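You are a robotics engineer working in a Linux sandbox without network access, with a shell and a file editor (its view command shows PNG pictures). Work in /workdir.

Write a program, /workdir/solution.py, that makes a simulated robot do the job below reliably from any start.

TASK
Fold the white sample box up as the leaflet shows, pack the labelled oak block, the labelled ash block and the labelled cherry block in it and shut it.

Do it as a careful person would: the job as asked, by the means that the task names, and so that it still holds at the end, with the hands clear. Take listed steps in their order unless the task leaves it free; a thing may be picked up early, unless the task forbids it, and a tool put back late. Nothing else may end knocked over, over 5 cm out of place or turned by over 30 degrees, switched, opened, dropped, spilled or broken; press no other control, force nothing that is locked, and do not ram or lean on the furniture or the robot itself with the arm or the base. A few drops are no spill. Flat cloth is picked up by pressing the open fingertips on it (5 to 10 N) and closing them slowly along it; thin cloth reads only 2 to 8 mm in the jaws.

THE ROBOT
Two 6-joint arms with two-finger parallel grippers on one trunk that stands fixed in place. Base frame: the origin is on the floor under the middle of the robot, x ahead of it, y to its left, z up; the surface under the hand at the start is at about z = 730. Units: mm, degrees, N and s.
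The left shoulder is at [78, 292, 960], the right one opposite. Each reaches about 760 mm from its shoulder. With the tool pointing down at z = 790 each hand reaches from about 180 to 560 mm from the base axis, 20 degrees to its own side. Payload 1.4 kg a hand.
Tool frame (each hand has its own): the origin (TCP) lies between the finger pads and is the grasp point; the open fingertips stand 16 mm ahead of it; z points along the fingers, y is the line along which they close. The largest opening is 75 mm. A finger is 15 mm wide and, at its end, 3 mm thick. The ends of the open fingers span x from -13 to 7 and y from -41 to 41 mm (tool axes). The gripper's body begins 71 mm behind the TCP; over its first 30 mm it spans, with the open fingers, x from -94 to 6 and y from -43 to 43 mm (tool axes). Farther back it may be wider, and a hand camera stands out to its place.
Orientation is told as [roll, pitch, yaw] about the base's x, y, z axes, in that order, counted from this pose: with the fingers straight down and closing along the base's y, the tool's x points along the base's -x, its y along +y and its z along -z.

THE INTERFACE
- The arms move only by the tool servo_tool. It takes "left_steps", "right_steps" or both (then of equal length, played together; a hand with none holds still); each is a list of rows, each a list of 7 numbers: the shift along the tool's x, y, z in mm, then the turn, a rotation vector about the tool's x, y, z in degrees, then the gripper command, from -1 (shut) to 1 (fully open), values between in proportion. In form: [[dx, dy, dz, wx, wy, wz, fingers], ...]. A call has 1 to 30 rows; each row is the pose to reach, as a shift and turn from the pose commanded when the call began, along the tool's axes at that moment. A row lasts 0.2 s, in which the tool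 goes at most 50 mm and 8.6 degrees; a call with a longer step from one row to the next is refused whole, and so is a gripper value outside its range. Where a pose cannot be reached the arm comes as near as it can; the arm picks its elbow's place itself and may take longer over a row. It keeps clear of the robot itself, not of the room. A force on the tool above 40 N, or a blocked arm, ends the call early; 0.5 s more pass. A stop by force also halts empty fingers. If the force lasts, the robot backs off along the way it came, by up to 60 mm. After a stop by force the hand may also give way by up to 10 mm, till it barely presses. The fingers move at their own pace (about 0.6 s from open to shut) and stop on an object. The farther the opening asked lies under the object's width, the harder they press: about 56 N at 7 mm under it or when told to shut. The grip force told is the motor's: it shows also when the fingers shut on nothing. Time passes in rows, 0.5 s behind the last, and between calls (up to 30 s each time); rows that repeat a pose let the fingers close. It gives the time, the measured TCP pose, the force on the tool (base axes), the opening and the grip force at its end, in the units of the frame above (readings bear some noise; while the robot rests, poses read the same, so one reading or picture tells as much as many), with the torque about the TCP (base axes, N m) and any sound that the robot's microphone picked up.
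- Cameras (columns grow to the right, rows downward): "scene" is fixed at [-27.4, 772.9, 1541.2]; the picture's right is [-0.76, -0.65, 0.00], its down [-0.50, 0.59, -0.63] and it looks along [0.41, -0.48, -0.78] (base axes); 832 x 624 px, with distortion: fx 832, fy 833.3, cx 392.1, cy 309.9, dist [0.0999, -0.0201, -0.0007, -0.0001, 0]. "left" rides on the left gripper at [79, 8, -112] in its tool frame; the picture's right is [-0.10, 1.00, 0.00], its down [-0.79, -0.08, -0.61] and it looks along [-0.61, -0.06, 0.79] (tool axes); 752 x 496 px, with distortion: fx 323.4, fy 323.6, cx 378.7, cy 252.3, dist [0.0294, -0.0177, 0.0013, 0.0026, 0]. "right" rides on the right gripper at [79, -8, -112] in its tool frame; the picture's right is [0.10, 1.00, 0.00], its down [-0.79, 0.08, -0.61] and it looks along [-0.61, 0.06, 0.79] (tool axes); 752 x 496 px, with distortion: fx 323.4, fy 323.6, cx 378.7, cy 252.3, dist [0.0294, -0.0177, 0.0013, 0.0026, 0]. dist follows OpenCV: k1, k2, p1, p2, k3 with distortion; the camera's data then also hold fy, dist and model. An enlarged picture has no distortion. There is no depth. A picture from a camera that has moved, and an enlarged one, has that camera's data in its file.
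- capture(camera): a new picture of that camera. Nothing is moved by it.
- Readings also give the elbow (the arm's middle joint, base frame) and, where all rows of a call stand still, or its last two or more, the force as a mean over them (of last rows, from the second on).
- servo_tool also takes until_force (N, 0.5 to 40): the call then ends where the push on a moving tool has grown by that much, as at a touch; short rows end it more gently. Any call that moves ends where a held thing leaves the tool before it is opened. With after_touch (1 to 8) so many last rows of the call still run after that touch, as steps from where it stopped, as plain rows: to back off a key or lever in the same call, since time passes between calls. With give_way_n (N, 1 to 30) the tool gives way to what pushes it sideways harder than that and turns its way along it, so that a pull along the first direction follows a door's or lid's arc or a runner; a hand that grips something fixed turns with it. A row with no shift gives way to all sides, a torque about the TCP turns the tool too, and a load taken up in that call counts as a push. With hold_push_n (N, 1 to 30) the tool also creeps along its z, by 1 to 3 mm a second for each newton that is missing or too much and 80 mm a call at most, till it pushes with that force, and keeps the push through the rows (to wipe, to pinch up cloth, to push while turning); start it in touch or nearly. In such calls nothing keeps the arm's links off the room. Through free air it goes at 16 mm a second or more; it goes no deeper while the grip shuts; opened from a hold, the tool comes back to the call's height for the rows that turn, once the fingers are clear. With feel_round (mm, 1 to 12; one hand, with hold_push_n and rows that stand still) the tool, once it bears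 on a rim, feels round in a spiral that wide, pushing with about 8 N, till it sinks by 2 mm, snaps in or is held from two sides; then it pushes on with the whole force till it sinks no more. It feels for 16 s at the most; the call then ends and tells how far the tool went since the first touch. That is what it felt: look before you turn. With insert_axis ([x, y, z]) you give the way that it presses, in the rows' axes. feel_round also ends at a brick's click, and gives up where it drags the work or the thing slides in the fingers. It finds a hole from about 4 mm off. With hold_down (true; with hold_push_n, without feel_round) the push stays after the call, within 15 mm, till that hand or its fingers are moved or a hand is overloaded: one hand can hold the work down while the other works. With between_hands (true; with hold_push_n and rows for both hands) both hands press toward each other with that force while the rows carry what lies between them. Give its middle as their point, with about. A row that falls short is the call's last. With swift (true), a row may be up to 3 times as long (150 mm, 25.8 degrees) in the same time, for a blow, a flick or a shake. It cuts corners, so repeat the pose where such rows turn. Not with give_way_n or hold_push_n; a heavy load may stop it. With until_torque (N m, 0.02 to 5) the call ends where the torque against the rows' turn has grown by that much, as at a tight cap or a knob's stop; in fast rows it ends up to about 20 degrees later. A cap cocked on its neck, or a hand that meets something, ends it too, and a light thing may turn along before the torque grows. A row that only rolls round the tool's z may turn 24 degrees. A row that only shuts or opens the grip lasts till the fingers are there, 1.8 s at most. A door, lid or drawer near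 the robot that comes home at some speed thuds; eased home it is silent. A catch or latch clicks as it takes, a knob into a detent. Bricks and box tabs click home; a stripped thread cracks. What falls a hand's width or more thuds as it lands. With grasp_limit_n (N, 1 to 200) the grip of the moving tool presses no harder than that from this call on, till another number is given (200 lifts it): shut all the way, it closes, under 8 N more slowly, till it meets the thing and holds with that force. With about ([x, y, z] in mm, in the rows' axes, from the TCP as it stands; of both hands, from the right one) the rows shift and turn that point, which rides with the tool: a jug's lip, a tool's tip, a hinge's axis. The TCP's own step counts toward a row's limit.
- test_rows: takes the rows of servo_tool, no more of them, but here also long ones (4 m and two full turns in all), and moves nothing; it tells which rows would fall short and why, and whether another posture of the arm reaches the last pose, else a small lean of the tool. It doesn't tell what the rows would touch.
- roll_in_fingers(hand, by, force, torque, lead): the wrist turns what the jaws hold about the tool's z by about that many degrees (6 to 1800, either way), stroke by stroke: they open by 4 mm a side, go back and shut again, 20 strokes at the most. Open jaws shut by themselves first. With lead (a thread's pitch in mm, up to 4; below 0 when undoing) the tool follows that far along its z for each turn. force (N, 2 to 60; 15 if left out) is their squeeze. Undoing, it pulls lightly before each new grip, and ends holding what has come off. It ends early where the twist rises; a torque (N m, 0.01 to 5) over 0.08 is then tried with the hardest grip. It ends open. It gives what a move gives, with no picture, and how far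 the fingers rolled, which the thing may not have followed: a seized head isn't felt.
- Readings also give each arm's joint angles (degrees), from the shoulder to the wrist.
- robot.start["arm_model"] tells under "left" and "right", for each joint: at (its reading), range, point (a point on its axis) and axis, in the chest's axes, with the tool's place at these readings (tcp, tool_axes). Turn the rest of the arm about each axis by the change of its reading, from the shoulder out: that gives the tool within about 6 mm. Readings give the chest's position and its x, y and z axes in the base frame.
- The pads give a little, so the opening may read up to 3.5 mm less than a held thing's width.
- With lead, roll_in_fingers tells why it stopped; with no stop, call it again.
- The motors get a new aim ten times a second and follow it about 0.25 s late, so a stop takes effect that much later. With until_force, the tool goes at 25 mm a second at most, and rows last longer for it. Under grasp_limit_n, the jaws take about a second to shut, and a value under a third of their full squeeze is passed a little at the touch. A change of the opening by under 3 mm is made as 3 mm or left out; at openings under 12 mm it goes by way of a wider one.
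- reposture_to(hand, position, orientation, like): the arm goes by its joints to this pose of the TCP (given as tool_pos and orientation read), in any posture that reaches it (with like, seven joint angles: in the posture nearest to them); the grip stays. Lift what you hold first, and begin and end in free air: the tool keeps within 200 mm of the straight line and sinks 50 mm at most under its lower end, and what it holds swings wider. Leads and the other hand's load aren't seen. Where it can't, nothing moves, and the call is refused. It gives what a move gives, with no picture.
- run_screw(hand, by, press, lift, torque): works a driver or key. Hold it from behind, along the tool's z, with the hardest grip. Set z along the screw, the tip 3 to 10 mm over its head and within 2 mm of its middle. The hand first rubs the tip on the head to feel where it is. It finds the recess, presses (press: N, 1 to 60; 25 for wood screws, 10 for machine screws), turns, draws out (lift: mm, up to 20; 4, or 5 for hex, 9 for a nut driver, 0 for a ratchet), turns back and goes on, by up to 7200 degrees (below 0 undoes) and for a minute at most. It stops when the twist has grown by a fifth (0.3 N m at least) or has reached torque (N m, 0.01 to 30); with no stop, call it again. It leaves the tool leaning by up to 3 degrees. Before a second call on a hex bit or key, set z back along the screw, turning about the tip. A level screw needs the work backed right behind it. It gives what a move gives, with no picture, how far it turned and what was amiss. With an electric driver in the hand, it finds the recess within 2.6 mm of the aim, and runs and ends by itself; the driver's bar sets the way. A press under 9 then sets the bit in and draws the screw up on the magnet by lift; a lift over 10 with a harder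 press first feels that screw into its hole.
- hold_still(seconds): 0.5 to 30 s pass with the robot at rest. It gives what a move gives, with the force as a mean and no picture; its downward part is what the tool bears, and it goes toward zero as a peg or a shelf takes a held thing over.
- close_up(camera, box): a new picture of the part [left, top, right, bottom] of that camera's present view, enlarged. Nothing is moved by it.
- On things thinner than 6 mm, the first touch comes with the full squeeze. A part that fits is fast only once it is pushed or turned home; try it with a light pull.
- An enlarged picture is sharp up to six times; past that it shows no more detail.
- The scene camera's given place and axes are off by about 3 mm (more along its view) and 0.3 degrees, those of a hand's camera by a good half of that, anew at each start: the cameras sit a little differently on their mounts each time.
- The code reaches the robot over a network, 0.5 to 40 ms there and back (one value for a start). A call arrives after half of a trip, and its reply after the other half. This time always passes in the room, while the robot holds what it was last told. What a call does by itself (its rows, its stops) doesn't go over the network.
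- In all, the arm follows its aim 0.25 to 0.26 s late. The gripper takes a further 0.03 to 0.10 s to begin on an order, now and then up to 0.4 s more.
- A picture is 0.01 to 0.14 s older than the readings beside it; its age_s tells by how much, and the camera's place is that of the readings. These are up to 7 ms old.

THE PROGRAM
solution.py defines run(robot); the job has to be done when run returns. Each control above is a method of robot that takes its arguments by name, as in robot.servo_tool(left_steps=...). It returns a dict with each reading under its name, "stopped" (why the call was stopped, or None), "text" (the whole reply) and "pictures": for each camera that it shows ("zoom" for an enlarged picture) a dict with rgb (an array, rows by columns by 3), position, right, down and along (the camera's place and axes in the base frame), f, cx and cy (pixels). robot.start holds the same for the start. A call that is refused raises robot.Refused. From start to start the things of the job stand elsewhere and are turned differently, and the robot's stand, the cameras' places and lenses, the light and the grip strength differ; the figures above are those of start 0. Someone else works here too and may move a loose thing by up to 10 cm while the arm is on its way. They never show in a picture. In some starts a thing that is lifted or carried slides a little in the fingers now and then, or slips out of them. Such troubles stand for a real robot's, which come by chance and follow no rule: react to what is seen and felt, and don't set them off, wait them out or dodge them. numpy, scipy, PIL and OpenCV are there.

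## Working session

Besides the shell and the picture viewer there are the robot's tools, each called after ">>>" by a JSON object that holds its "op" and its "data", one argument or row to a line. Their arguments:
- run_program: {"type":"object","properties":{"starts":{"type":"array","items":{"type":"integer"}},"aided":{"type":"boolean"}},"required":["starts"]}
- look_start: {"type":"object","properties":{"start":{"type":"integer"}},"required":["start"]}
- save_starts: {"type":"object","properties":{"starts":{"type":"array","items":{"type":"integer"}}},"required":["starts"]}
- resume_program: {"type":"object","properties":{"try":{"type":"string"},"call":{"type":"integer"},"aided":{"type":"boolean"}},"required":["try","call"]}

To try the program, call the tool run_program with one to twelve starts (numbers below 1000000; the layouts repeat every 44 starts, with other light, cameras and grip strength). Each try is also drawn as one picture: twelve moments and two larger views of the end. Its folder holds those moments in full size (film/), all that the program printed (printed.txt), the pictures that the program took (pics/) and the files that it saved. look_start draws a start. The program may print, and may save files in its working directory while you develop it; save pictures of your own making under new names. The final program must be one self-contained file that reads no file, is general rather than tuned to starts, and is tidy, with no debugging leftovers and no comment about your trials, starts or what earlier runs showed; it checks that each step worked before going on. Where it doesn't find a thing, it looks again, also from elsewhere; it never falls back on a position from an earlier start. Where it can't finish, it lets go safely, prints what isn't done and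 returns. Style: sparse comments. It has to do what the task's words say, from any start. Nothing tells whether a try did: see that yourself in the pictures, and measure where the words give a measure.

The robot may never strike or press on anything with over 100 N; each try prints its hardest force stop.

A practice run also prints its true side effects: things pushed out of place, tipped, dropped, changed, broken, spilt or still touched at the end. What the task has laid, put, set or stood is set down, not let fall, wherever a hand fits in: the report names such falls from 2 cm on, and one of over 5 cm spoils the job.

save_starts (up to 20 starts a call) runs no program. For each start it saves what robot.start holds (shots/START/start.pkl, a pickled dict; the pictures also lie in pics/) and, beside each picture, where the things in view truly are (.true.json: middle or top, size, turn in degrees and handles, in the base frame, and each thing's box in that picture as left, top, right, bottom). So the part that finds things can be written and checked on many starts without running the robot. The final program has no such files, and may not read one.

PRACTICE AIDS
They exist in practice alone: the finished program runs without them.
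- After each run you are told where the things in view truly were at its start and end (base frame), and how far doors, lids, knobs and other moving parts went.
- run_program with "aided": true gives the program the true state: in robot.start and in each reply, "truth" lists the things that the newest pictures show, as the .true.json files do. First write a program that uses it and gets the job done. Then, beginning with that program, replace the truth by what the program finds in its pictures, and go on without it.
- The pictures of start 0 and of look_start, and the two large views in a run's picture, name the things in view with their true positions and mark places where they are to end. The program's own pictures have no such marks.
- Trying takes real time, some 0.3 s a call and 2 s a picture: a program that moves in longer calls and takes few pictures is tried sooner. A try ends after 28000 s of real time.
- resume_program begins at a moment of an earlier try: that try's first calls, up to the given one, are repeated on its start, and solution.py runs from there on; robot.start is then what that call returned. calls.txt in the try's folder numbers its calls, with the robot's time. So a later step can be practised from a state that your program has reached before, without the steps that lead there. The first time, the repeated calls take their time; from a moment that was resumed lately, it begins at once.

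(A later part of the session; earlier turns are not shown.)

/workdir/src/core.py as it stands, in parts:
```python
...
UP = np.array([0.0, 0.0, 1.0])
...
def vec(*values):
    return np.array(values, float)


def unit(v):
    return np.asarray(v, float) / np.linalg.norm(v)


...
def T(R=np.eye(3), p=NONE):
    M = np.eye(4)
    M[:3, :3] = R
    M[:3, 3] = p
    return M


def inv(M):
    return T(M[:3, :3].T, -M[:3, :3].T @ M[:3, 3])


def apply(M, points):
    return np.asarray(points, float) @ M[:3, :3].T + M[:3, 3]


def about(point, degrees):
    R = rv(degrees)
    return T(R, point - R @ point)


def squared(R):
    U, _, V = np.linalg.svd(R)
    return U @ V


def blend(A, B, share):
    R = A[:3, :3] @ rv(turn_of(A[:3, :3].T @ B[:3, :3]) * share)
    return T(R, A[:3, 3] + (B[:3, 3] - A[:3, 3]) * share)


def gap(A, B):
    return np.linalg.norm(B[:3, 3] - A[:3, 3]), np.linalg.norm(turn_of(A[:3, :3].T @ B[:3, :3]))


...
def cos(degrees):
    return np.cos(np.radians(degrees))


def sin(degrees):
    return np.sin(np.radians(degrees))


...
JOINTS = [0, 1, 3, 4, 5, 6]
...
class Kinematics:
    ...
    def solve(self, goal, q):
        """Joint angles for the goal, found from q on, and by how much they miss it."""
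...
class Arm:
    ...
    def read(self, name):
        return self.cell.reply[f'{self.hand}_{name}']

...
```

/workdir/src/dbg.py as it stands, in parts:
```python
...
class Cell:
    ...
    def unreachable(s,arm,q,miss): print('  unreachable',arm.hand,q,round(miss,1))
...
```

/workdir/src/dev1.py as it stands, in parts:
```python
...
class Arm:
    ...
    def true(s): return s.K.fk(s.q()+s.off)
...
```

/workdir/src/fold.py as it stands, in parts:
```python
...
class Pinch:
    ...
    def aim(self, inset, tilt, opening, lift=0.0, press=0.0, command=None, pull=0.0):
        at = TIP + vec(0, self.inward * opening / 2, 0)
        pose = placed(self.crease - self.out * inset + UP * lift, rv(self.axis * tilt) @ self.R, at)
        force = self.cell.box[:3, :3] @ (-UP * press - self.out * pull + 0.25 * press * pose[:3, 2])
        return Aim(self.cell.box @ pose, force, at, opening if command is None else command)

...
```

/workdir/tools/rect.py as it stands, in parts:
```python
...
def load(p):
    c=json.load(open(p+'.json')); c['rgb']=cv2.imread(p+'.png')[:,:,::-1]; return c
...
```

```bash
cd /workdir && cat src/core.py src/model.py
```

```text
"""Folds the sample box, packs the three blocks in it and shuts it."""
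from collections import namedtuple

import cv2
import numpy as np
from scipy.ndimage import map_coordinates
from scipy.optimize import least_squares

TABLE = 730.0
UP = np.array([0.0, 0.0, 1.0])
NONE = np.zeros(3)


class Trouble(Exception):
    """A step that could not be done."""


# ---------------------------------------------------------------- geometry

def vec(*values):
    return np.array(values, float)


def unit(v):
    return np.asarray(v, float) / np.linalg.norm(v)


def rv(degrees):
    return cv2.Rodrigues(np.radians(np.asarray(degrees, float)))[0]


def turn_of(R):
    w = vec(R[2, 1] - R[1, 2], R[0, 2] - R[2, 0], R[1, 0] - R[0, 1]) / 2
    sine, cosine = np.linalg.norm(w), (np.trace(R) - 1) / 2
    if cosine < -0.99:
        return np.degrees(cv2.Rodrigues(np.ascontiguousarray(R))[0].ravel())
    return np.degrees(w * (np.arctan2(sine, cosine) / sine if sine > 1e-9 else 1.0))


def T(R=np.eye(3), p=NONE):
    M = np.eye(4)
    M[:3, :3] = R
    M[:3, 3] = p
    return M


def inv(M):
    return T(M[:3, :3].T, -M[:3, :3].T @ M[:3, 3])


def apply(M, points):
    return np.asarray(points, float) @ M[:3, :3].T + M[:3, 3]


def about(point, degrees):
    R = rv(degrees)
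    return T(R, point - R @ point)


def squared(R):
    U, _, V = np.linalg.svd(R)
    return U @ V


def blend(A, B, share):
    R = A[:3, :3] @ rv(turn_of(A[:3, :3].T @ B[:3, :3]) * share)
    return T(R, A[:3, 3] + (B[:3, 3] - A[:3, 3]) * share)


def gap(A, B):
    return np.linalg.norm(B[:3, 3] - A[:3, 3]), np.linalg.norm(turn_of(A[:3, :3].T @ B[:3, :3]))


def flat_pose(x, y, yaw, z=TABLE):
    return T(rv([0, 0, yaw]), [x, y, z])


def yaw_of(M):
    return np.degrees(np.arctan2(M[1, 0], M[0, 0]))


def wrap(angle, period=360.0):
    return (angle + period / 2) % period - period / 2


def cos(degrees):
    return np.cos(np.radians(degrees))


def sin(degrees):
    return np.sin(np.radians(degrees))


# ---------------------------------------------------------------- the arms

DOWN = np.diag([-1.0, 1.0, -1.0])
TIP = vec(1.5, 0, 16)
JOINTS = [0, 1, 3, 4, 5, 6]
STIFFNESS = np.radians([80, 80, 80, 10, 10, 10])  # N m per degree
FRICTION = vec(0.25, 1.0, 0.6, 0.5, 0.48, 0.42)  # degrees of lag

# A pose of the tool, the force it is to exert at the tool point `at`, and its opening.
Aim = namedtuple('Aim', 'pose force at opening', defaults=(NONE, TIP, None))


def placed(point, R, at=TIP):
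    return T(R, np.asarray(point, float) - R @ at)


def pointing_down(yaw):
    return rv([0, 0, yaw]) @ DOWN


class Kinematics:
    def __init__(self, model, chest):
        self.axes = np.array([unit(a) for a in np.array(model['axis'])[JOINTS]])
        self.points = np.array(model['point'])[JOINTS] + chest
        self.zero = np.array(model['at'])[JOINTS]
        self.limits = np.array(model['range'], float)[JOINTS]
        self.tool = T(squared(np.array(model['tool_axes']).T), np.array(model['tcp']) + chest)

    def chain(self, q):
        """The tool's pose, and each joint's axis and a point on it."""
        M, axes, points = np.eye(4), [], []
        for axis, point, angle in zip(self.axes, self.points, q - self.zero):
            axes.append(M[:3, :3] @ axis)
            points.append(apply(M, point))
            M = M @ about(point, axis * angle)
        return M @ self.tool, np.array(axes), np.array(points)

    def pose(self, q):
        return self.chain(q)[0]

    def torques(self, q, force, at):
        M, axes, points = self.chain(q)
        return np.cross(axes, apply(M, at) - points) @ force / 1000

    def solve(self, goal, q):
        """Joint angles for the goal, found from q on, and by how much they miss it."""
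        for _ in range(25):
            M, axes, points = self.chain(q)
            error = np.r_[goal[:3, 3] - M[:3, 3], 3 * turn_of(goal[:3, :3] @ M[:3, :3].T)]
            if np.abs(error).max() < 0.02:
                break
            J = np.c_[np.radians(np.cross(axes, M[:3, 3] - points)), 3 * axes].T
            step = np.linalg.solve(J.T @ J + 0.01 * np.eye(6), J.T @ error)
            q = q + step * min(1.0, 25 / np.abs(step).max())
        return q, np.abs(error).max()

    def slack(self, q):
        return min((q - self.limits[:, 0]).min(), (self.limits[:, 1] - q).min())


class Arm:
    """Plans in true coordinates and makes up for joint offsets, friction and softness."""

    def __init__(self, cell, hand):
        start = cell.robot.start
        self.cell, self.hand = cell, hand
        self.kin = Kinematics(start['arm_model'][hand], vec(0, 0, round(start['chest position'][2])))
        self.offset, self.bias, self.lag = np.zeros(6), vec(0, 0, -0.3, 0, 0, 0), FRICTION.copy()
        self.opening = self.read('opening')
        self.restart()

    def read(self, name):
        return self.cell.reply[f'{self.hand}_{name}']

    def joints(self):
        return np.array(self.read('joint angles'))[JOINTS]

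    def read_pose(self):
        roll, pitch, yaw = self.read('orientation')
        return T(rv([0, 0, yaw]) @ rv([0, pitch, 0]) @ rv([roll, 0, 0]) @ DOWN, self.read('tool_pos'))

    def restart(self):
        self.sent, self.q = self.read_pose(), self.joints()
        self.side, self.torque = np.zeros(6), np.zeros(6)

    def pose(self):
        return self.kin.pose(self.joints() + self.offset)

    def goal(self):
        return self.kin.pose(self.q + self.offset)

    def command(self, q, torque):
        self.side = np.clip(self.side + (q - self.q) / 0.05, -1, 1)
        self.q, self.torque = q, torque
        return self.kin.pose(q + self.bias + self.lag * self.side + torque / STIFFNESS), self.opening

    def move(self, *aims, step=30.0, turn=6.0, hold=0, ease=False, **options):
        """Goes through the aims in straight lines; False if the arm was stopped."""
        rows = []
        aims = [aim if isinstance(aim, Aim) else Aim(aim) for aim in aims]
        for aim in aims:
            A, B, torque = self.goal() @ T(p=aim.at), aim.pose @ T(p=aim.at), self.torque
            change = np.abs(self.kin.torques(self.q, aim.force, aim.at) - torque).max()
            count = int(np.ceil(max(*np.divide(gap(A, B), (step, turn)), change / 1.0, 1.0) - 0.01))
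            self.opening = self.opening if aim.opening is None else aim.opening
            shares = np.arange(1, count + 1) / count
            if ease and aim is aims[-1]:
                shares = np.r_[shares[:-1], 1 - vec(0.45, 0.15, 0.03, 0) / count]
            for share in shares:
                q, miss = self.kin.solve(blend(A, B, share) @ T(p=-aim.at), self.q + self.offset)
                q = q - self.offset
                if miss > 2 or self.kin.slack(q) < -1:
                    self.cell.unreachable(self, q, miss)
                rows.append(self.command(q, torque + share * (self.kin.torques(q, aim.force, aim.at) - torque)))
        return self.send(rows + rows[-1:] * hold, **options)

    def swing(self, q, pace=7.0):
        start = self.q
        count = int(np.ceil(max(np.abs((q - start) / [0.8, 0.8, 1, 1, 1, 1.2]).max() / pace, 1)))
        return self.send([self.command(start + (q - start) * (i + 1) / count, np.zeros(6)) for i in range(count)])

    def grip(self, opening, hold=0, **options):
        self.opening = opening
        return self.send([self.command(self.q, self.torque)] * (1 + hold), **options)

    def settle(self, within=1.5):
        """In free air, corrects what the readings say is left of the way."""
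        for _ in range(2):
            shift, turn = gap(self.pose() @ T(p=TIP), self.goal() @ T(p=TIP))
            if shift < within and turn < 0.4 * within:
                return
            error = np.clip(self.q - self.joints(), -1.2, 1.2)
            before = self.bias + self.lag * self.side
            self.side = np.where(np.abs(error) > 0.25, np.sign(error), self.side)
            self.bias = np.clip(self.bias + 0.5 * error, -1.2, 1.2)
            after = self.bias + self.lag * self.side
            self.send([(self.kin.pose(self.q + before + (after - before) * share), self.opening)
                       for share in (0.55, 0.8, 0.93, 1.0)])

    def send(self, rows, **options):
        steps, last = [], self.sent
        for pose, opening in rows:
            count = int(max(np.divide(gap(last, pose), (49.0, 8.4)))) + 1
            steps += [(blend(last, pose, (i + 1) / count), opening) for i in range(count)]
            last = pose
        for first in range(0, len(steps), 30):
            back, table = inv(self.sent), []
            for self.sent, opening in steps[first:first + 30]:
                D = back @ self.sent
                table.append([float(x) for x in (*D[:3, 3], *turn_of(D[:3, :3]), opening / 37.5 - 1)])
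            reply = self.cell.reply = self.cell.robot.servo_tool(**{self.hand + '_steps': table}, **options)
            if reply['stopped'] or any('out of reach' in key for key in reply):
                self.restart()
                return False
        return True

# ---------------------------------------------------------------- the blank
# Box axes: u across the box, v from its front toward the lid, w up from the table.

CARD = 3.0


def mirrored(points):
    return points + [(-u, v) for u, v in points[::-1]]


def make_panels():
    """name: (parent, point on the crease, crease axis, outline, outline edges that are creases)"""
    panels = {
        'base': (None, None, None, mirrored([(96.5, -86.5), (96.5, 86.5)]), range(4)),
        'front': ('base', (0, -86.5), (-1, 0), mirrored([(97.5, -134.7), (97.5, -86.5)]), (1, 3)),
        'top': ('front', (0, -134.7), (-1, 0), mirrored([(93.2, -141.4), (93.2, -134.7)]), (1, 3)),
        'inner': ('top', (0, -141.4), (-1, 0),
                  mirrored([(35.0, -186.0), (37.0, -189.2), (68.2, -189.2), (70.2, -186.0), (90.3, -186.0),
                            (93.0, -141.4)]), (5,)),
        'back': ('base', (0, 86.5), (1, 0), mirrored([(96.2, 86.5), (96.2, 134.7)]), (1, 3)),
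        'lid': ('back', (0, 134.7), (1, 0), mirrored([(92.2, 134.7), (92.2, 297.2)]), range(4)),
        'tuck': ('lid', (0, 297.2), (1, 0), mirrored([(86.7, 297.2), (75.3, 336.3)]), (3,)),
    }
    for tag, s in (('+', 1), ('-', -1)):
        def half(points):
            return [(s * u, v) for u, v in points]
        panels['side' + tag] = ('base', (s * 96.5, 0), (0, -s),
                                half([(96.5, -83.2), (143.5, -83.2), (143.5, 83.2), (96.5, 83.2)]), (0, 2, 3))
        panels['front ear' + tag] = ('side' + tag, (0, -83.2), (-1, 0),
                                     half([(99.6, -83.2), (99.6, -142.2), (131.8, -142.2), (141.8, -122.0),
                                           (141.8, -83.2)]), (4,))
        panels['back ear' + tag] = ('side' + tag, (0, 83.2), (1, 0),
                                    half([(99.6, 83.2), (99.6, 138.3), (132.0, 138.3), (141.8, 118.3),
                                          (141.8, 83.2)]), (4,))
        panels['wing' + tag] = ('lid', (s * 92.2, 0), (0, -s),
                                half([(92.2, 140.7), (99.5, 142.0), (107.0, 147.3), (115.3, 156.5),
                                      (123.5, 169.3), (131.7, 185.3), (131.7, 274.5), (92.2, 290.2)]), (7,))
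    return panels


PANELS = make_panels()
CREASES = [name for name in PANELS if name != 'base']
SLOTS = [[(s * 34.4, -77.2), (s * 70.8, -77.2), (s * 70.8, -81.7), (s * 34.4, -81.7)] for s in (1, -1)]


def panel_frames(angles):
    """For each panel, the motion that takes its place in the flat blank to its folded place."""
    frames = {'base': np.eye(4)}
    for name in CREASES:
        parent, point, axis = PANELS[name][:3]
        p = np.array([*point, CARD / 2])
        R = rv(np.array([*axis, 0.0]) * angles.get(name, 0.0))
        frames[name] = frames[parent] @ T(R, p - R @ p)
    return frames


def edge_samples(spacing=5.0):
    """Points on the cut edges of the flat blank, their outward normals and their panels."""
    points, normals, owners = [], [], []
    outlines = [(name, p[3], p[4], 1) for name, p in PANELS.items()] + [('base', s, (1, 3), -1) for s in SLOTS]
    for name, outline, creases, sense in outlines:
        a = np.array(outline, float)
        b = np.roll(a, -1, 0)
        sense *= np.sign(np.sum(a[:, 0] * b[:, 1] - a[:, 1] * b[:, 0]))
        for i, (p, q) in enumerate(zip(a, b)):
            length = np.linalg.norm(q - p)
            if i in creases or length < 6:
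                continue
            n = max(1, int(length / spacing))
            for t in (np.arange(n) + 1) / (n + 1):
                points.append(p + t * (q - p))
                normals.append(sense * np.array([q[1] - p[1], p[0] - q[0]]) / length)
                owners.append(name)
    return np.array(points), np.array(normals), np.array(owners)


EDGE_POINTS, EDGE_NORMALS, EDGE_OWNERS = edge_samples()
```

```bash
cd /workdir && cat src/fold.py src/dbg.py exp/e6.py; cat tools/mk.sh tools/pr.sh tools/last.sh
```

```text
# ---------------------------------------------------------------- folding

def reachable(arm, poses, margin=3.0):
    """Joint angles for the first pose, if the arm can go through all of them."""
    q = arm.q + arm.offset
    q[5] = 0.0
    first = None
    for pose in poses:
        q, miss = arm.kin.solve(pose, q)
        if first is None:
            q[5] = wrap(q[5])
            first = q - arm.offset
        if miss > 0.5 or arm.kin.slack(q - arm.offset) < margin:
            return None
    return first


def travel(arm, pose, height=95.0):
    """Up, across and down to the pose."""
    def raised(M):
        return T(p=UP * max(0.0, TABLE + height - apply(M, TIP)[2])) @ M
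    q = reachable(arm, [raised(pose)], 0.0)
    if q is None:
        raise Trouble('a pose is out of reach')
    arm.move(raised(arm.goal()))
    arm.swing(q)
    if gap(raised(pose), pose)[0] > 1:
        arm.move(pose)


class Pinch:
    """One finger stands on the panel by a crease while the other lifts the flap by its edge."""

    def __init__(self, cell, arm, crease, out, length, flip):
        self.cell, self.arm, self.length = cell, arm, length
        self.crease, self.out = vec(*crease, CARD), vec(*out, 0)
        self.axis = np.cross(self.out, UP)
        self.R = pointing_down(np.degrees(np.arctan2(out[1], out[0])) + 90 * flip)
        self.inward = -np.sign(self.out @ self.R[:, 1])

    def aim(self, inset, tilt, opening, lift=0.0, press=0.0, command=None, pull=0.0):
        at = TIP + vec(0, self.inward * opening / 2, 0)
        pose = placed(self.crease - self.out * inset + UP * lift, rv(self.axis * tilt) @ self.R, at)
        force = self.cell.box[:3, :3] @ (-UP * press - self.out * pull + 0.25 * press * pose[:3, 2])
        return Aim(self.cell.box @ pose, force, at, opening if command is None else command)

    def stand(self, inset, tilt, press):
        self.arm.move(self.aim(inset, tilt, 75, lift=8), step=15, ease=True)
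        self.arm.settle()
        self.arm.move(self.aim(inset, tilt, 75), self.aim(inset, tilt, 75, press=2), self.aim(inset, tilt, 75, press=4),
                      self.aim(inset, tilt, 75, press=press), step=3)

    def crease_over(self, angle, press=14.0):
        arm = self.arm
        inset = self.length + 7
        self.stand(inset, 0, press)
        aims = []
        for a in np.linspace(70, angle, 10):
            reach = min(26.0, 10 + (a - 70) * 0.4)
            x, z = inset + reach * cos(a) + 3 * sin(a), reach * sin(a) - 3 * cos(a)
            aims.append(self.aim(inset, np.degrees(np.arctan2(z, x)), np.hypot(x, z), press=press))
        arm.move(*aims, turn=3, grasp_limit_n=25)
        show(self.cell, arm, 'over', aims[-1].at); look(self.cell, arm.hand, fix=False)
        arm.move(aims[-1]._replace(force=NONE))
        arm.move(self.aim(inset, 20, np.hypot(x, z), lift=50), step=12)
        arm.move(self.aim(inset, 0, 75, lift=55))

    def stroke(self, angle, tilt, press=28.0, squeeze=14.0, pull=0.0, pace=3.0):
        arm, L = self.arm, self.length
        level = -2.8 if angle < 2 else -1.5
        inset = min(32.0, 69 - L * cos(angle))
        self.stand(inset, level, press)
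        arm.move(self.aim(inset, level, 70, press=press, command=0), hold=5, grasp_limit_n=squeeze)
        width = arm.read('opening')
        inset = width - L * cos(angle)
        show(self.cell, arm, 'shut', self.aim(inset, level, width).at)
        height = L * sin(angle)
        aims = []
        for t in np.arange(pace, tilt + 0.1, pace):
            width = inset * cos(t) + np.sqrt(max(L ** 2 - (height + inset * sin(t)) ** 2, 0))
            aims.append(self.aim(inset, t + level, width, press=press, command=0, pull=pull * min(1, t / 12)))
        arm.move(*aims)
        show(self.cell, arm, 'top %.1f' % width, aims[-1].at); look(self.cell, arm.hand, fix=False)
        arm.move(self.aim(inset, t + level, width, press=12, command=0), self.aim(inset, t + level, width, lift=2, command=0))
        arm.move(self.aim(inset + 4, t + level, 75, lift=6), self.aim(inset + 4, 0, 75, lift=12))

    def finish(self, angle, lean, squeeze=14.0):
        arm, L = self.arm, self.length
        wide = min(75.0, 14 + L * cos(angle) + 12)
        arm.move(self.aim(14, 0, wide, lift=6), step=15)
        arm.move(self.aim(14, 0, wide), self.aim(14, 0, wide, press=8), step=3)
        arm.move(self.aim(8, 0, wide / 2, press=8, command=0), self.aim(1.5, 0, 3, press=6, command=0), step=4, hold=4, grasp_limit_n=squeeze)
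        show(self.cell, arm, 'pinched'); look(self.cell, arm.hand, fix=False)
        arm.move(self.aim(1.5, lean, 3, press=5, command=0), turn=4)
        show(self.cell, arm, 'leant'); look(self.cell, arm.hand, fix=False)
        arm.move(self.aim(3, lean / 2, 24, lift=5))
        arm.move(self.aim(10, 0, 24, lift=65))

# ---------------------------------------------------------------- dev harness
import pickle, glob, os
np.set_printoptions(suppress=True,linewidth=170,precision=1)
OFF={'left':np.array([0.36,-0.28,0.77,-1.22,0.29,0.64]),'right':np.array([-1.17,1.29,-0.38,1.31,-1.01,2.7])}
class Spy:
    def __init__(s,robot):
        s.r=robot; s.start=robot.start; s.Refused=robot.Refused; s.log=[]; s.truth={}; s.cell=None; s.note(s.start)
    def note(s,r):
        for t in r.get('truth') or []: s.truth[t['name'].replace('white sample box ','')]=t
    def __getattr__(s,name):
        def call(**kw):
            r=getattr(s.r,name)(**kw); s.note(r)
            d={k:v for k,v in r.items() if k not in('pictures','text')}; d['kind']=name+' '+kw.get('camera','')
            d['arms']={h:{k:np.copy(v) for k,v in vars(a).items() if k in('offset','bias','lag','opening','sent','q','side','torque')} for h,a in s.cell.arms.items()}
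            d['box']=s.cell.box.copy(); s.log.append(d)
            extra=[k for k in r if not k.startswith(('left_','right_','chest','time','text','pictures','stopped','truth','stops','left joints','right joints','taken'))]
            if r.get('stopped') or extra: print('  !!',len(s.log),r.get('stopped'),{k:r[k] for k in extra})
            return r
        return call
class Cell:
    def __init__(s,robot,resume=None):
        s.robot=robot; robot.cell=s; s.reply=robot.start; s.box=flat_pose(336.2,246,-6.5)
        if 'arm_model' not in robot.start or resume:
            st=pickle.load(open('/workdir/shots/0/start.pkl','rb')); robot.start={**st,**{k:v for k,v in robot.start.items() if k!='pictures'}}; s.reply=robot.start
        s.arms={h:Arm(s,h) for h in('left','right')}
        for h,a in s.arms.items(): a.offset=OFF[h].copy()
        if resume:
            L=pickle.load(open(f'/workdir/runs/{resume}/log.pkl','rb')); k=int(np.argmin([abs(d['time']-robot.start['time']) for d in L]))
            robot.log=L[:k+1]; print('resumed at',k+1,L[k]['time'],robot.start['time']); s.box=L[k]['box']
            for h,a in s.arms.items():
                for n,v in L[k]['arms'][h].items(): setattr(a,n,v if v.ndim else float(v))
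    def unreachable(s,arm,q,miss): print('  unreachable',arm.hand,q,round(miss,1))
def look(c,cam='left',tag='',fix=True):
    if cam=='scene': c.robot.capture(camera='scene')
    elif isinstance(cam,str): c.robot.capture(camera=cam)
    else:
        P,half=cam; k=c.robot.start['pictures']['scene']; d=apply(c.box,P)-k['position']; z=d@k['along']
        x=k['f']*(d@k['right'])/z+k['cx']; y=k['f']*(d@k['down'])/z+k['cy']; h=k['f']*half/z
        c.robot.close_up(camera='scene',box=[int(max(0,x-h*4/3)),int(max(0,y-h)),int(min(832,x+h*4/3)),int(min(624,y+h))])
    now={t['name'].replace('white sample box ',''):t for t in c.robot.log[-1].get('truth') or []}; b=now.get('white sample box')
    short=lambda n:n.replace('right ','+').replace('left ','-').replace(' wall','').replace('lid wing','wing').replace('front ear','fe').replace('back ear','be')
    print(len(c.robot.log),tag,' '.join(f"{short(n)}={t['now']:.0f}" for n,t in now.items() if 'now' in t and abs(t['now'])>0.4),(b['centre'],b['yaw'],b['tilt']) if b else '')
    if b and fix: c.box=flat_pose(*b['centre'][:2],b['yaw'])
def show(c,a,tag='',at=TIP):
    I=inv(c.box); p=apply(I@a.pose(),at); g=apply(I@a.goal(),at)
    print(len(c.robot.log),tag,a.hand[0],'at',p,'err',p-g,'F',-I[:3,:3]@a.read('force'),'g',a.read('opening'),a.read('grasp_force'))
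def angle(c,n): return c.robot.truth[n]['now']
def ori(yaw=0,tilt=0,tdir=0): return rv(tilt*vec(sin(tdir),-cos(tdir),0))@pointing_down(yaw)
TOE=vec(7,0,16)
def P(c,p,R,F=NONE,at=TIP,g=None): return Aim(c.box@placed(p,R,at),c.box[:3,:3]@np.array(F,float),at,g)
def push(c,a,at=TIP):
    q=a.joints(); d=a.kin.solve(a.sent,q)[0]-q-a.bias; J=np.array([a.kin.torques(q,e,at) for e in np.eye(3)]).T
    return c.box[:3,:3].T@np.linalg.lstsq(J/(STIFFNESS*FRICTION)[:,None],d/FRICTION,rcond=None)[0]
RESUME=None
def run(robot):
    spy=Spy(robot)
    try: main(Cell(spy,RESUME))
    finally: pickle.dump(spy.log,open('log.pkl','wb'))
def fold(c,a,name,crease,out,L,overs,**kw):
    best=None
    for flip in (1,-1):
        p=Pinch(c,a,crease,out,L,flip); q=reachable(a,[p.aim(5,0,60,lift=90).pose,p.aim(5,0,60).pose,p.aim(5,35,60).pose])
        if q is not None and (best is None or abs(q[5])<best[0]): best=(abs(q[5]),p)
    p=best[1]; a.opening=75
    travel(a,p.aim(20,0,75,lift=70).pose); look(c,a.hand,name)
    p.stroke(0,16,press=20,squeeze=13,pace=2); look(c,a.hand)
    for _ in range(3):
        th=angle(c,name)
        if th>45: break
        p.stroke(th,28,press=20,pace=2,**kw); look(c,a.hand)
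    if angle(c,name)>45:
        for o in overs: p.crease_over(o); look(c,a.hand)
def main(c):
    L=c.arms['left']
    fold(c,L,'right lid wing',(92.2,230),(1,0),39.5,(130,150,170),squeeze=9,pull=2)
    fold(c,L,'right side',(96.5,0),(1,0),47,(130,150),squeeze=9,pull=2)
#!/bin/bash
cat src/core.py src/model.py src/fold.py src/dbg.py "$@" > solution.py; python3 -m py_compile solution.py
#!/bin/bash
# printed.txt of the newest run, without the part that the tool's reply showed
f=$(ls -d runs/* | tail -1)/printed.txt; n=$(wc -c <$f); [ $n -gt 2000 ] && head -c $((n-1950)) $f
#!/bin/bash
# last.sh cols width [sed selection] : montage of the newest run's pictures
d=${RUN:-$(ls -d runs/* | tail -1)}; rm -f view/a.jpg
python3 tools/mont.py view/a.jpg $1 $2 $(ls $d/pics/*.png | grep -v /000_ | sort -V | sed -n "${3:-p}")
```

View /workdir/start0/pics/000_scene.png

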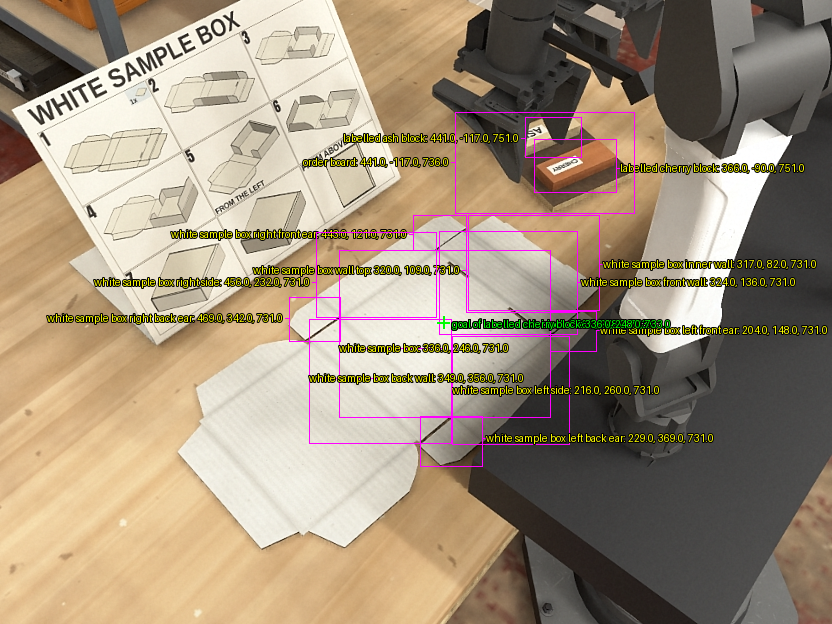

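```bash
cd /workdir && python3 -c "
import pickle,numpy as np
np.set_printoptions(suppress=True,precision=3,linewidth=150)
s=pickle.load(open('shots/0/start.pkl','rb'))
print(s.keys())
for h in('left','right'):
    m=s['arm_model'][h]
    for k,v in m.items(): print(h,k,np.array(v))
"; python3 -c "
import json
t=json.load(open('/workdir/shots/0/pics/000_scene.true.json')) if 0 else None
"; ls shots/0 shots/0/pics; cat shots/0/pics/*scene.true.json | head -c 1500; cat exp/e7.py | head -40
```

```text
dict_keys(['stopped', 'text', 'time', 'left_tool_pos', 'left_orientation', 'left_force', 'left_ft_torque', 'left_opening', 'left_grasp_force', 'left_joint angles', 'left_elbow', 'right_tool_pos', 'right_orientation', 'right_force', 'right_ft_torque', 'right_opening', 'right_grasp_force', 'right_joint angles', 'right_elbow', 'chest position', 'chest axes', 'pictures', 'arm_model'])
left at [24.99  5.07  0.   96.01 78.34 90.59 24.85]
left range [[-148.  173.]
 [ -88.  118.]
 [   0.    0.]
 [   2.  175.]
 [ -88.   88.]
 [   2.  178.]
 [-118.  118.]]
left point [[ 60.  300.  -40.9]
 [ 78.1 291.5   0. ]
 [ 78.1 291.5   0. ]
 [ 99.3 281.7 263. ]
 [327.6 175.2 274.8]
 [364.1 158.2 201.2]
 [328.8 175.1 165.5]]
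left axis [[ 0.     0.    -1.   ]
 [ 0.422  0.906  0.   ]
 [ 0.     0.     0.   ]
 [ 0.422  0.906  0.   ]
 [ 0.422  0.906  0.   ]
 [ 0.906 -0.422  0.01 ]
 [-0.013 -0.005  1.   ]]
left slides [False False False False False False False]
left tcp [286.6 175.9  33.9]
left tool_axes [[-1.     0.002 -0.013]
 [ 0.002  1.     0.005]
 [ 0.013  0.005 -1.   ]]
right at [35.83 23.9   0.   83.71 71.67 90.23 35.5 ]
right range [[-148.  173.]
 [ -88.  118.]
 [   0.    0.]
 [   2.  175.]
 [ -88.   88.]
 [   2.  178.]
 [-118.  118.]]
right point [[  60.  -300.   -40.9]
 [  76.2 -288.3    0. ]
 [  76.2 -288.3    0. ]
 [ 162.9 -225.6  241.4]
 [ 367.   -78.3  224.4]
 [ 399.7  -54.7  150.9]
 [ 368.2  -77.6  115.1]]
right axis [[ 0.     0.     1.   ]
 [-0.586  0.811  0.   ]
 [ 0.     0.     0.   ]
 [-0.586  0.811  0.   ]
 [-0.586  0.811  0.   ]
 [-0.811 -0.585 -0.013]
 [ 0.013  0.004 -1.   ]]
right slides [False False False False False False False]
right tcp [325.8 -77.3 -16.4]
right tool_axes [[-1.    -0.006 -0.013]
 [-0.006  1.     0.004]
 [ 0.013  0.004 -1.   ]]
shots/0:
pics
start.pkl

shots/0/pics:
000_left.json
000_left.png
000_left.true.json
000_right.json
000_right.png
000_right.true.json
000_scene.json
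000_scene.png
000_scene.true.json
{"time_s": 0.0, "things": [{"name": "white sample box", "centre": [336.0, 246.0, 731.0], "size": [193.0, 173.0, 3.0], "yaw": -7.0, "tilt": 0, "foot_top_z": [730.0, 733.0], "box": [339, 250, 550, 417]}, {"name": "labelled oak block", "centre": [517.0, -143.0, 751.0], "size": [110.0, 42.0, 18.0], "yaw": 71.0, "tilt": 0, "foot_top_z": [742.0, 760.0]}, {"name": "white sample box inside", "top": [336.0, 248.0, 733.0], "size": [166.0, 136.0], "yaw": -7.0}, {"name": "labelled ash block", "centre": [441.0, -117.0, 751.0], "size": [110.0, 42.0, 18.0], "yaw": 71.0, "tilt": 0, "foot_top_z": [742.0, 760.0], "box": [525, 117, 581, 157]}, {"name": "labelled cherry block", "centre": [366.0, -90.0, 751.0], "size": [110.0, 42.0, 18.0], "yaw": 71.0, "tilt": 0, "foot_top_z": [742.0, 760.0], "box": [534, 139, 616, 192]}, {"name": "order board", "centre": [441.0, -117.0, 736.0], "size": [140.0, 250.0, 12.0], "yaw": 71.0, "tilt": 0, "foot_top_z": [730.0, 742.0], "box": [455, 112, 634, 213]}, {"name": "white sample box inner wall", "centre": [317.0, 82.0, 731.0], "handles": [[315.0, 67.0, 731.0]], "moves": "turns", "axis": [-0.99, 0.11, 0.0], "pivot": [320.0, 106.0, 731.0], "now": 0.0, "shut_open": [90.0, 0.0], "box": [468, 215, 599, 310]}, {"name": "white sample box front wall", "centre": [324.0, 136.0, 731.0], "moves": "turns", "axis": [-0.99, 0.11, 0.0], "pivot": [326.0, 160.0, 731.0], "now": -0.0, "shut_open": [90.0, 0.0], "box": [439, 231, 577, 334]}, {"name": "white sample box wall top", "cendef angle(c,n): return c.robot.truth[n]['now']
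def slow(c,a,p,th,inset,tmax,press,G):
    L=p.length; level=-3.2; wide=min(75.0, inset + L*cos(th)+9)
    a.move(p.aim(inset,level,wide,lift=6),step=15); a.settle()
    a.move(p.aim(inset,level,wide),p.aim(inset,level,wide,press=press),step=3)
    w=inset+L*cos(th)
    a.move(p.aim(inset,level,w,press=press,command=0),hold=4,grasp_limit_n=G)
    for t in range(0,tmax+1,4):
        w=a.read('opening')
        if t: a.move(p.aim(inset,t+level,w,press=press,command=0),turn=2)
        show(c,a,str(t),p.aim(inset,0,a.read('opening')).at); print('    tq',c.box[:3,:3].T@a.read('ft_torque')*10,end=' '); look(c,a.hand,fix=False)
        if a.read('grasp_force')<1: break
    w=a.read('opening')
    a.move(p.aim(inset,t+level,w,lift=3,command=0)); a.move(p.aim(inset+10,t+level,75,lift=8)); a.move(p.aim(inset+10,0,75,lift=15)); look(c,a.hand)
def main(c):
    a=c.arms['left']; p=Pinch(c,a,(96.5,0),(1,0),47,-1); a.opening=60
    travel(a,p.aim(5,0,60,lift=70).pose)
    slow(c,a,p,0,20,16,28,14)
    slow(c,a,p,angle(c,'right side'),20,36,28,14)
```

```bash
cd /workdir && python3 -c "
import json
t=json.load(open('shots/0/pics/000_scene.true.json'))
for x in t['things'][6:]: print({k:v for k,v in x.items() if k in('name','handles','shut_open','axis')})
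"; cat tools/top.py; python3 tools/top.py 4 0 1 2 3 4 5 6 7 8 9 10 11; ls view
```

```text
{'name': 'white sample box inner wall', 'handles': [[315.0, 67.0, 731.0]], 'axis': [-0.99, 0.11, 0.0], 'shut_open': [90.0, 0.0]}
{'name': 'white sample box front wall', 'axis': [-0.99, 0.11, 0.0], 'shut_open': [90.0, 0.0]}
{'name': 'white sample box wall top', 'axis': [-0.99, 0.11, 0.0], 'shut_open': [90.0, 0.0]}
{'name': 'white sample box left front ear', 'handles': [[211.0, 125.0, 731.0]], 'axis': [-0.99, 0.11, 0.0], 'shut_open': [90.0, 0.0]}
{'name': 'white sample box left side', 'axis': [0.11, 0.99, 0.0], 'shut_open': [90.0, 0.0]}
{'name': 'white sample box right front ear', 'handles': [[436.0, 99.0, 731.0]], 'axis': [-0.99, 0.11, 0.0], 'shut_open': [90.0, 0.0]}
{'name': 'white sample box right side', 'axis': [-0.11, -0.99, 0.0], 'shut_open': [90.0, 0.0]}
{'name': 'white sample box back wall', 'axis': [0.99, -0.11, 0.0], 'shut_open': [90.0, 0.0]}
{'name': 'white sample box left back ear', 'handles': [[241.0, 389.0, 731.0]], 'axis': [0.99, -0.11, 0.0], 'shut_open': [90.0, 0.0]}
{'name': 'white sample box right back ear', 'handles': [[467.0, 363.0, 731.0]], 'axis': [0.99, -0.11, 0.0], 'shut_open': [90.0, 0.0]}
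import sys; sys.path.insert(0,'tools')
from rect import *
tiles=[]
for s in map(int,sys.argv[2:]):
    c=load(f'shots/{s}/pics/000_scene'); k=0.3
    Y,X=np.meshgrid(np.arange(750,-550,-1/k),np.arange(950,-50,-1/k))
    m=proj(c,np.stack([X,Y,0*X+731],-1)).astype(np.float32)
    im=cv2.remap(np.ascontiguousarray(c['rgb'][:,:,::-1]),m[...,0],m[...,1],cv2.INTER_AREA)
    P=lambda x,y:(int((750-y)*k),int((950-x)*k))
    for x in (100,500): cv2.line(im,P(x,750),P(x,-550),(255,255,0),1)
    cv2.line(im,P(-50,0),P(950,0),(255,255,0),1)
    cv2.putText(im,str(s),(5,20),0,0.7,(255,0,255),2); tiles.append(im)
n=int(sys.argv[1])
while len(tiles)%n: tiles.append(tiles[0]*0)
cv2.imwrite('view/a.jpg',np.vstack([np.hstack(tiles[i:i+n]) for i in range(0,len(tiles),n)]))
a.jpg
a.png
b.jpg
b.png
f017.png
f019.png
f021.png
f023.png
f025.png
f027.png
f029.png
f031.png
f033.png
f035.png
f037.png
f039.png
f041.png
f043.png
f045.png
f047.png
f051.png
f053.png
f055.png
f057.png
f059.png
f061.png
f063.png
f065.png
f067.png
f069.png
f071.png
f073.png
f075.png
f077.png
m0.jpg
m1.jpg
m2.jpg
m3.jpg
```

View /workdir/view/a.jpg

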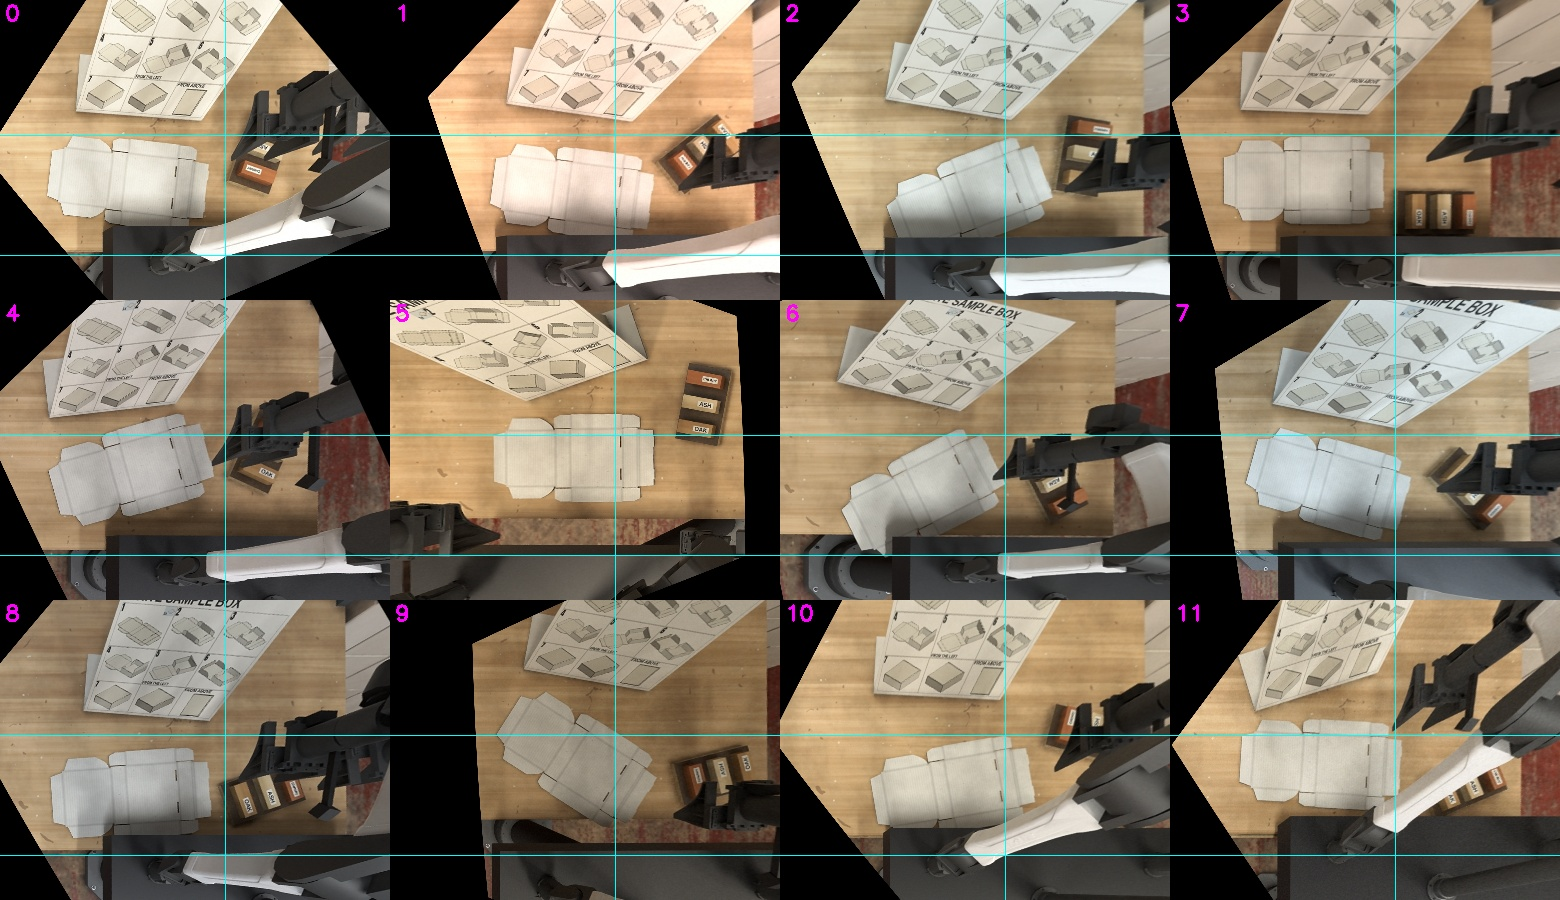

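```bash
cd /workdir && mkdir -p old && cp -r src old/src_v1 && python3 - <<'EOF'
s=open('src/core.py').read()
a=s.index('class Kinematics:'); b=s.index('class Arm:')
new='''class Kinematics:
    def __init__(self, model, chest):
        self.axes = np.array([unit(a) for a in np.array(model['axis'])[JOINTS]])
        self.points = p = np.array(model['point'])[JOINTS] + chest
        self.zero = np.array(model['at'])[JOINTS]
        self.limits = np.array(model['range'], float)[JOINTS]
        self.tool = T(squared(np.array(model['tool_axes']).T), np.array(model['tcp']) + chest)
        wrist = p[5] + self.axes[5] * ((p[4] - p[5]) @ self.axes[5])
        self.wrist = apply(inv(self.tool), wrist)
        self.lengths = np.linalg.norm([p[2] - p[1], p[3] - p[2], wrist - p[3]], axis=1)
        self.neck = np.linalg.norm((p[1] - p[0])[:2])
        nudged = np.array([self.pose(self.zero + d) for d in np.r_[np.zeros((1, 6)), np.eye(6)]])
        shapes = self.shape(nudged)[0]
        self.signs = np.sign(np.diag(shapes[1:] - shapes[0]))
        self.origin = self.zero - self.signs * shapes[0]

    def chain(self, q):
        """The tool's pose, and each joint's axis and a point on it."""
        M, axes, points = np.eye(4), [], []
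        for axis, point, angle in zip(self.axes, self.points, q - self.zero):
            axes.append(M[:3, :3] @ axis)
            points.append(apply(M, point))
            M = M @ about(point, axis * angle)
        return M @ self.tool, np.array(axes), np.array(points)

    def pose(self, q):
        return self.chain(q)[0]

    def torques(self, q, force, at):
        M, axes, points = self.chain(q)
        return np.cross(axes, apply(M, at) - points) @ force / 1000

    def shape(self, poses):
        """For many poses at once: the links' angles, the reach left, and shoulder, elbow and wrist points."""
        upper, fore, hand = self.lengths
        x, z = poses[:, :3, 0], poses[:, :3, 2]
        wrist = poses[:, :3, :3] @ self.wrist + poses[:, :3, 3]
        heading = np.arctan2(*(wrist - self.points[0])[:, 1::-1].T)
        out = np.c_[np.cos(heading), np.sin(heading), 0 * heading]

        def ray(rise):
            return out * np.cos(rise)[:, None] + UP * np.sin(rise)[:, None]
        shoulder = vec(*self.points[0][:2], self.points[1][2]) + self.neck * out
        pitch = np.arctan2((z * out).sum(1), -z[:, 2]) - np.pi / 2
        knuckle = wrist - hand * ray(pitch)
        d = knuckle - shoulder
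        span = np.linalg.norm(d, axis=1)
        rise = np.arctan2(d[:, 2], (d * out).sum(1)) + np.arccos(
            np.clip((upper ** 2 + span ** 2 - fore ** 2) / (2 * upper * span), -1, 1))
        bend = np.arccos(np.clip((span ** 2 - upper ** 2 - fore ** 2) / (2 * upper * fore), -1, 1))
        across = ray(pitch + np.pi / 2)
        sway = np.arcsin(np.clip((z * np.cross(UP, out)).sum(1), -1, 1))
        roll = np.arctan2((np.cross(x, across) * z).sum(1), -(x * across).sum(1))
        angles = np.degrees(np.c_[heading, rise, bend, rise - bend - pitch, sway, roll])
        return angles, upper + fore - span, (shoulder, shoulder + upper * ray(rise), knuckle, wrist, across)

    def inverse(self, poses):
        """Joint angles for each pose, and the degrees left to the nearest limit."""
        angles, reach, _ = self.shape(poses)
        q = self.origin + self.signs * angles
        slack = np.minimum(q - self.limits[:, 0], self.limits[:, 1] - q).min(1)
        return q, np.minimum(slack, reach / 2 - 1)


'''
s=s[:a]+new+s[b:]
s=s.replace('''                q, miss = self.kin.solve(blend(A, B, share) @ T(p=-aim.at), self.q + self.offset)
                q = q - self.offset
                if miss > 2 or self.kin.slack(q) < -1:
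                    self.cell.unreachable(self, q, miss)
''','''                (q,), (slack,) = self.kin.inverse((blend(A, B, share) @ T(p=-aim.at))[None])
                if slack < -3:
                    self.cell.unreachable(self, q, slack)
                q = q - self.offset
''')
open('src/core.py','w').write(s)
EOF
cat > /tmp/t.py <<'EOF'
exec(open('/workdir/src/core.py').read())
import pickle
np.set_printoptions(suppress=True,precision=2,linewidth=150)
for st in (0,5,17):
  s=pickle.load(open(f'/workdir/shots/{st}/start.pkl','rb'))
  for h in('left','right'):
    k=Kinematics(s['arm_model'][h],vec(0,0,960))
    rng=np.random.default_rng(0)
    Q=rng.uniform([-60,-20,30,-80,20,-110],[90,80,140,80,160,110],(300,6))
    P=np.array([k.pose(q) for q in Q]); q,sl=k.inverse(P)
    e=np.abs(q-Q).max(1); P2=np.array([k.pose(x) for x in q]); g=np.array([gap(a,b) for a,b in zip(P,P2)])
    print(h,k.signs,k.origin,k.lengths,k.wrist,np.percentile(e,[50,90,100]),np.percentile(g,[50,90],axis=0).ravel())
EOF
python3 /tmp/t.py
```

```text
left [-1. -1.  1.  1.  1. -1.] [ -0.    89.99  13.77 -13.76  90.01  -0.  ] [264.03 252.2   74.  ] [ -43.97   -0.04 -166.33] [  0.01   0.03 360.02] [0.04 0.   0.07 0.  ]
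right [ 1. -1.  1.  1. -1.  1.] [ -0.01  89.99  13.75 -13.74  90.    -0.  ] [264.05 252.28  74.  ] [ -44.05   -0.02 -166.26] [  0.     0.01 360.07] [0.01 0.   0.02 0.  ]
left [-1. -1.  1.  1.  1. -1.] [ -0.01  90.    13.77 -13.77  90.    -0.01] [263.95 252.28  74.01] [ -43.98   -0.04 -166.26] [  0.02   0.05 360.03] [0.07 0.01 0.11 0.02]
right [ 1. -1.  1.  1. -1.  1.] [ -0.    89.99  13.76 -13.76  90.    -0.  ] [263.99 252.19  73.96] [ -44.06   -0.03 -166.25] [  0.02   0.04 360.  ] [0.09 0.   0.12 0.01]
left [-1. -1.  1.  1.  1. -1.] [  0.    90.    13.75 -13.75  90.     0.  ] [264.03 252.19  73.93] [ -43.9     0.01 -166.39] [  0.01   0.02 360.02] [0.03 0.   0.04 0.01]
right [ 1. -1.  1.  1. -1.  1.] [ -0.01  89.99  13.75 -13.74  90.    -0.01] [264.07 252.25  73.97] [ -44.02    0.05 -166.3 ] [  0.01   0.02 360.01] [0.03 0.01 0.04 0.01]
```

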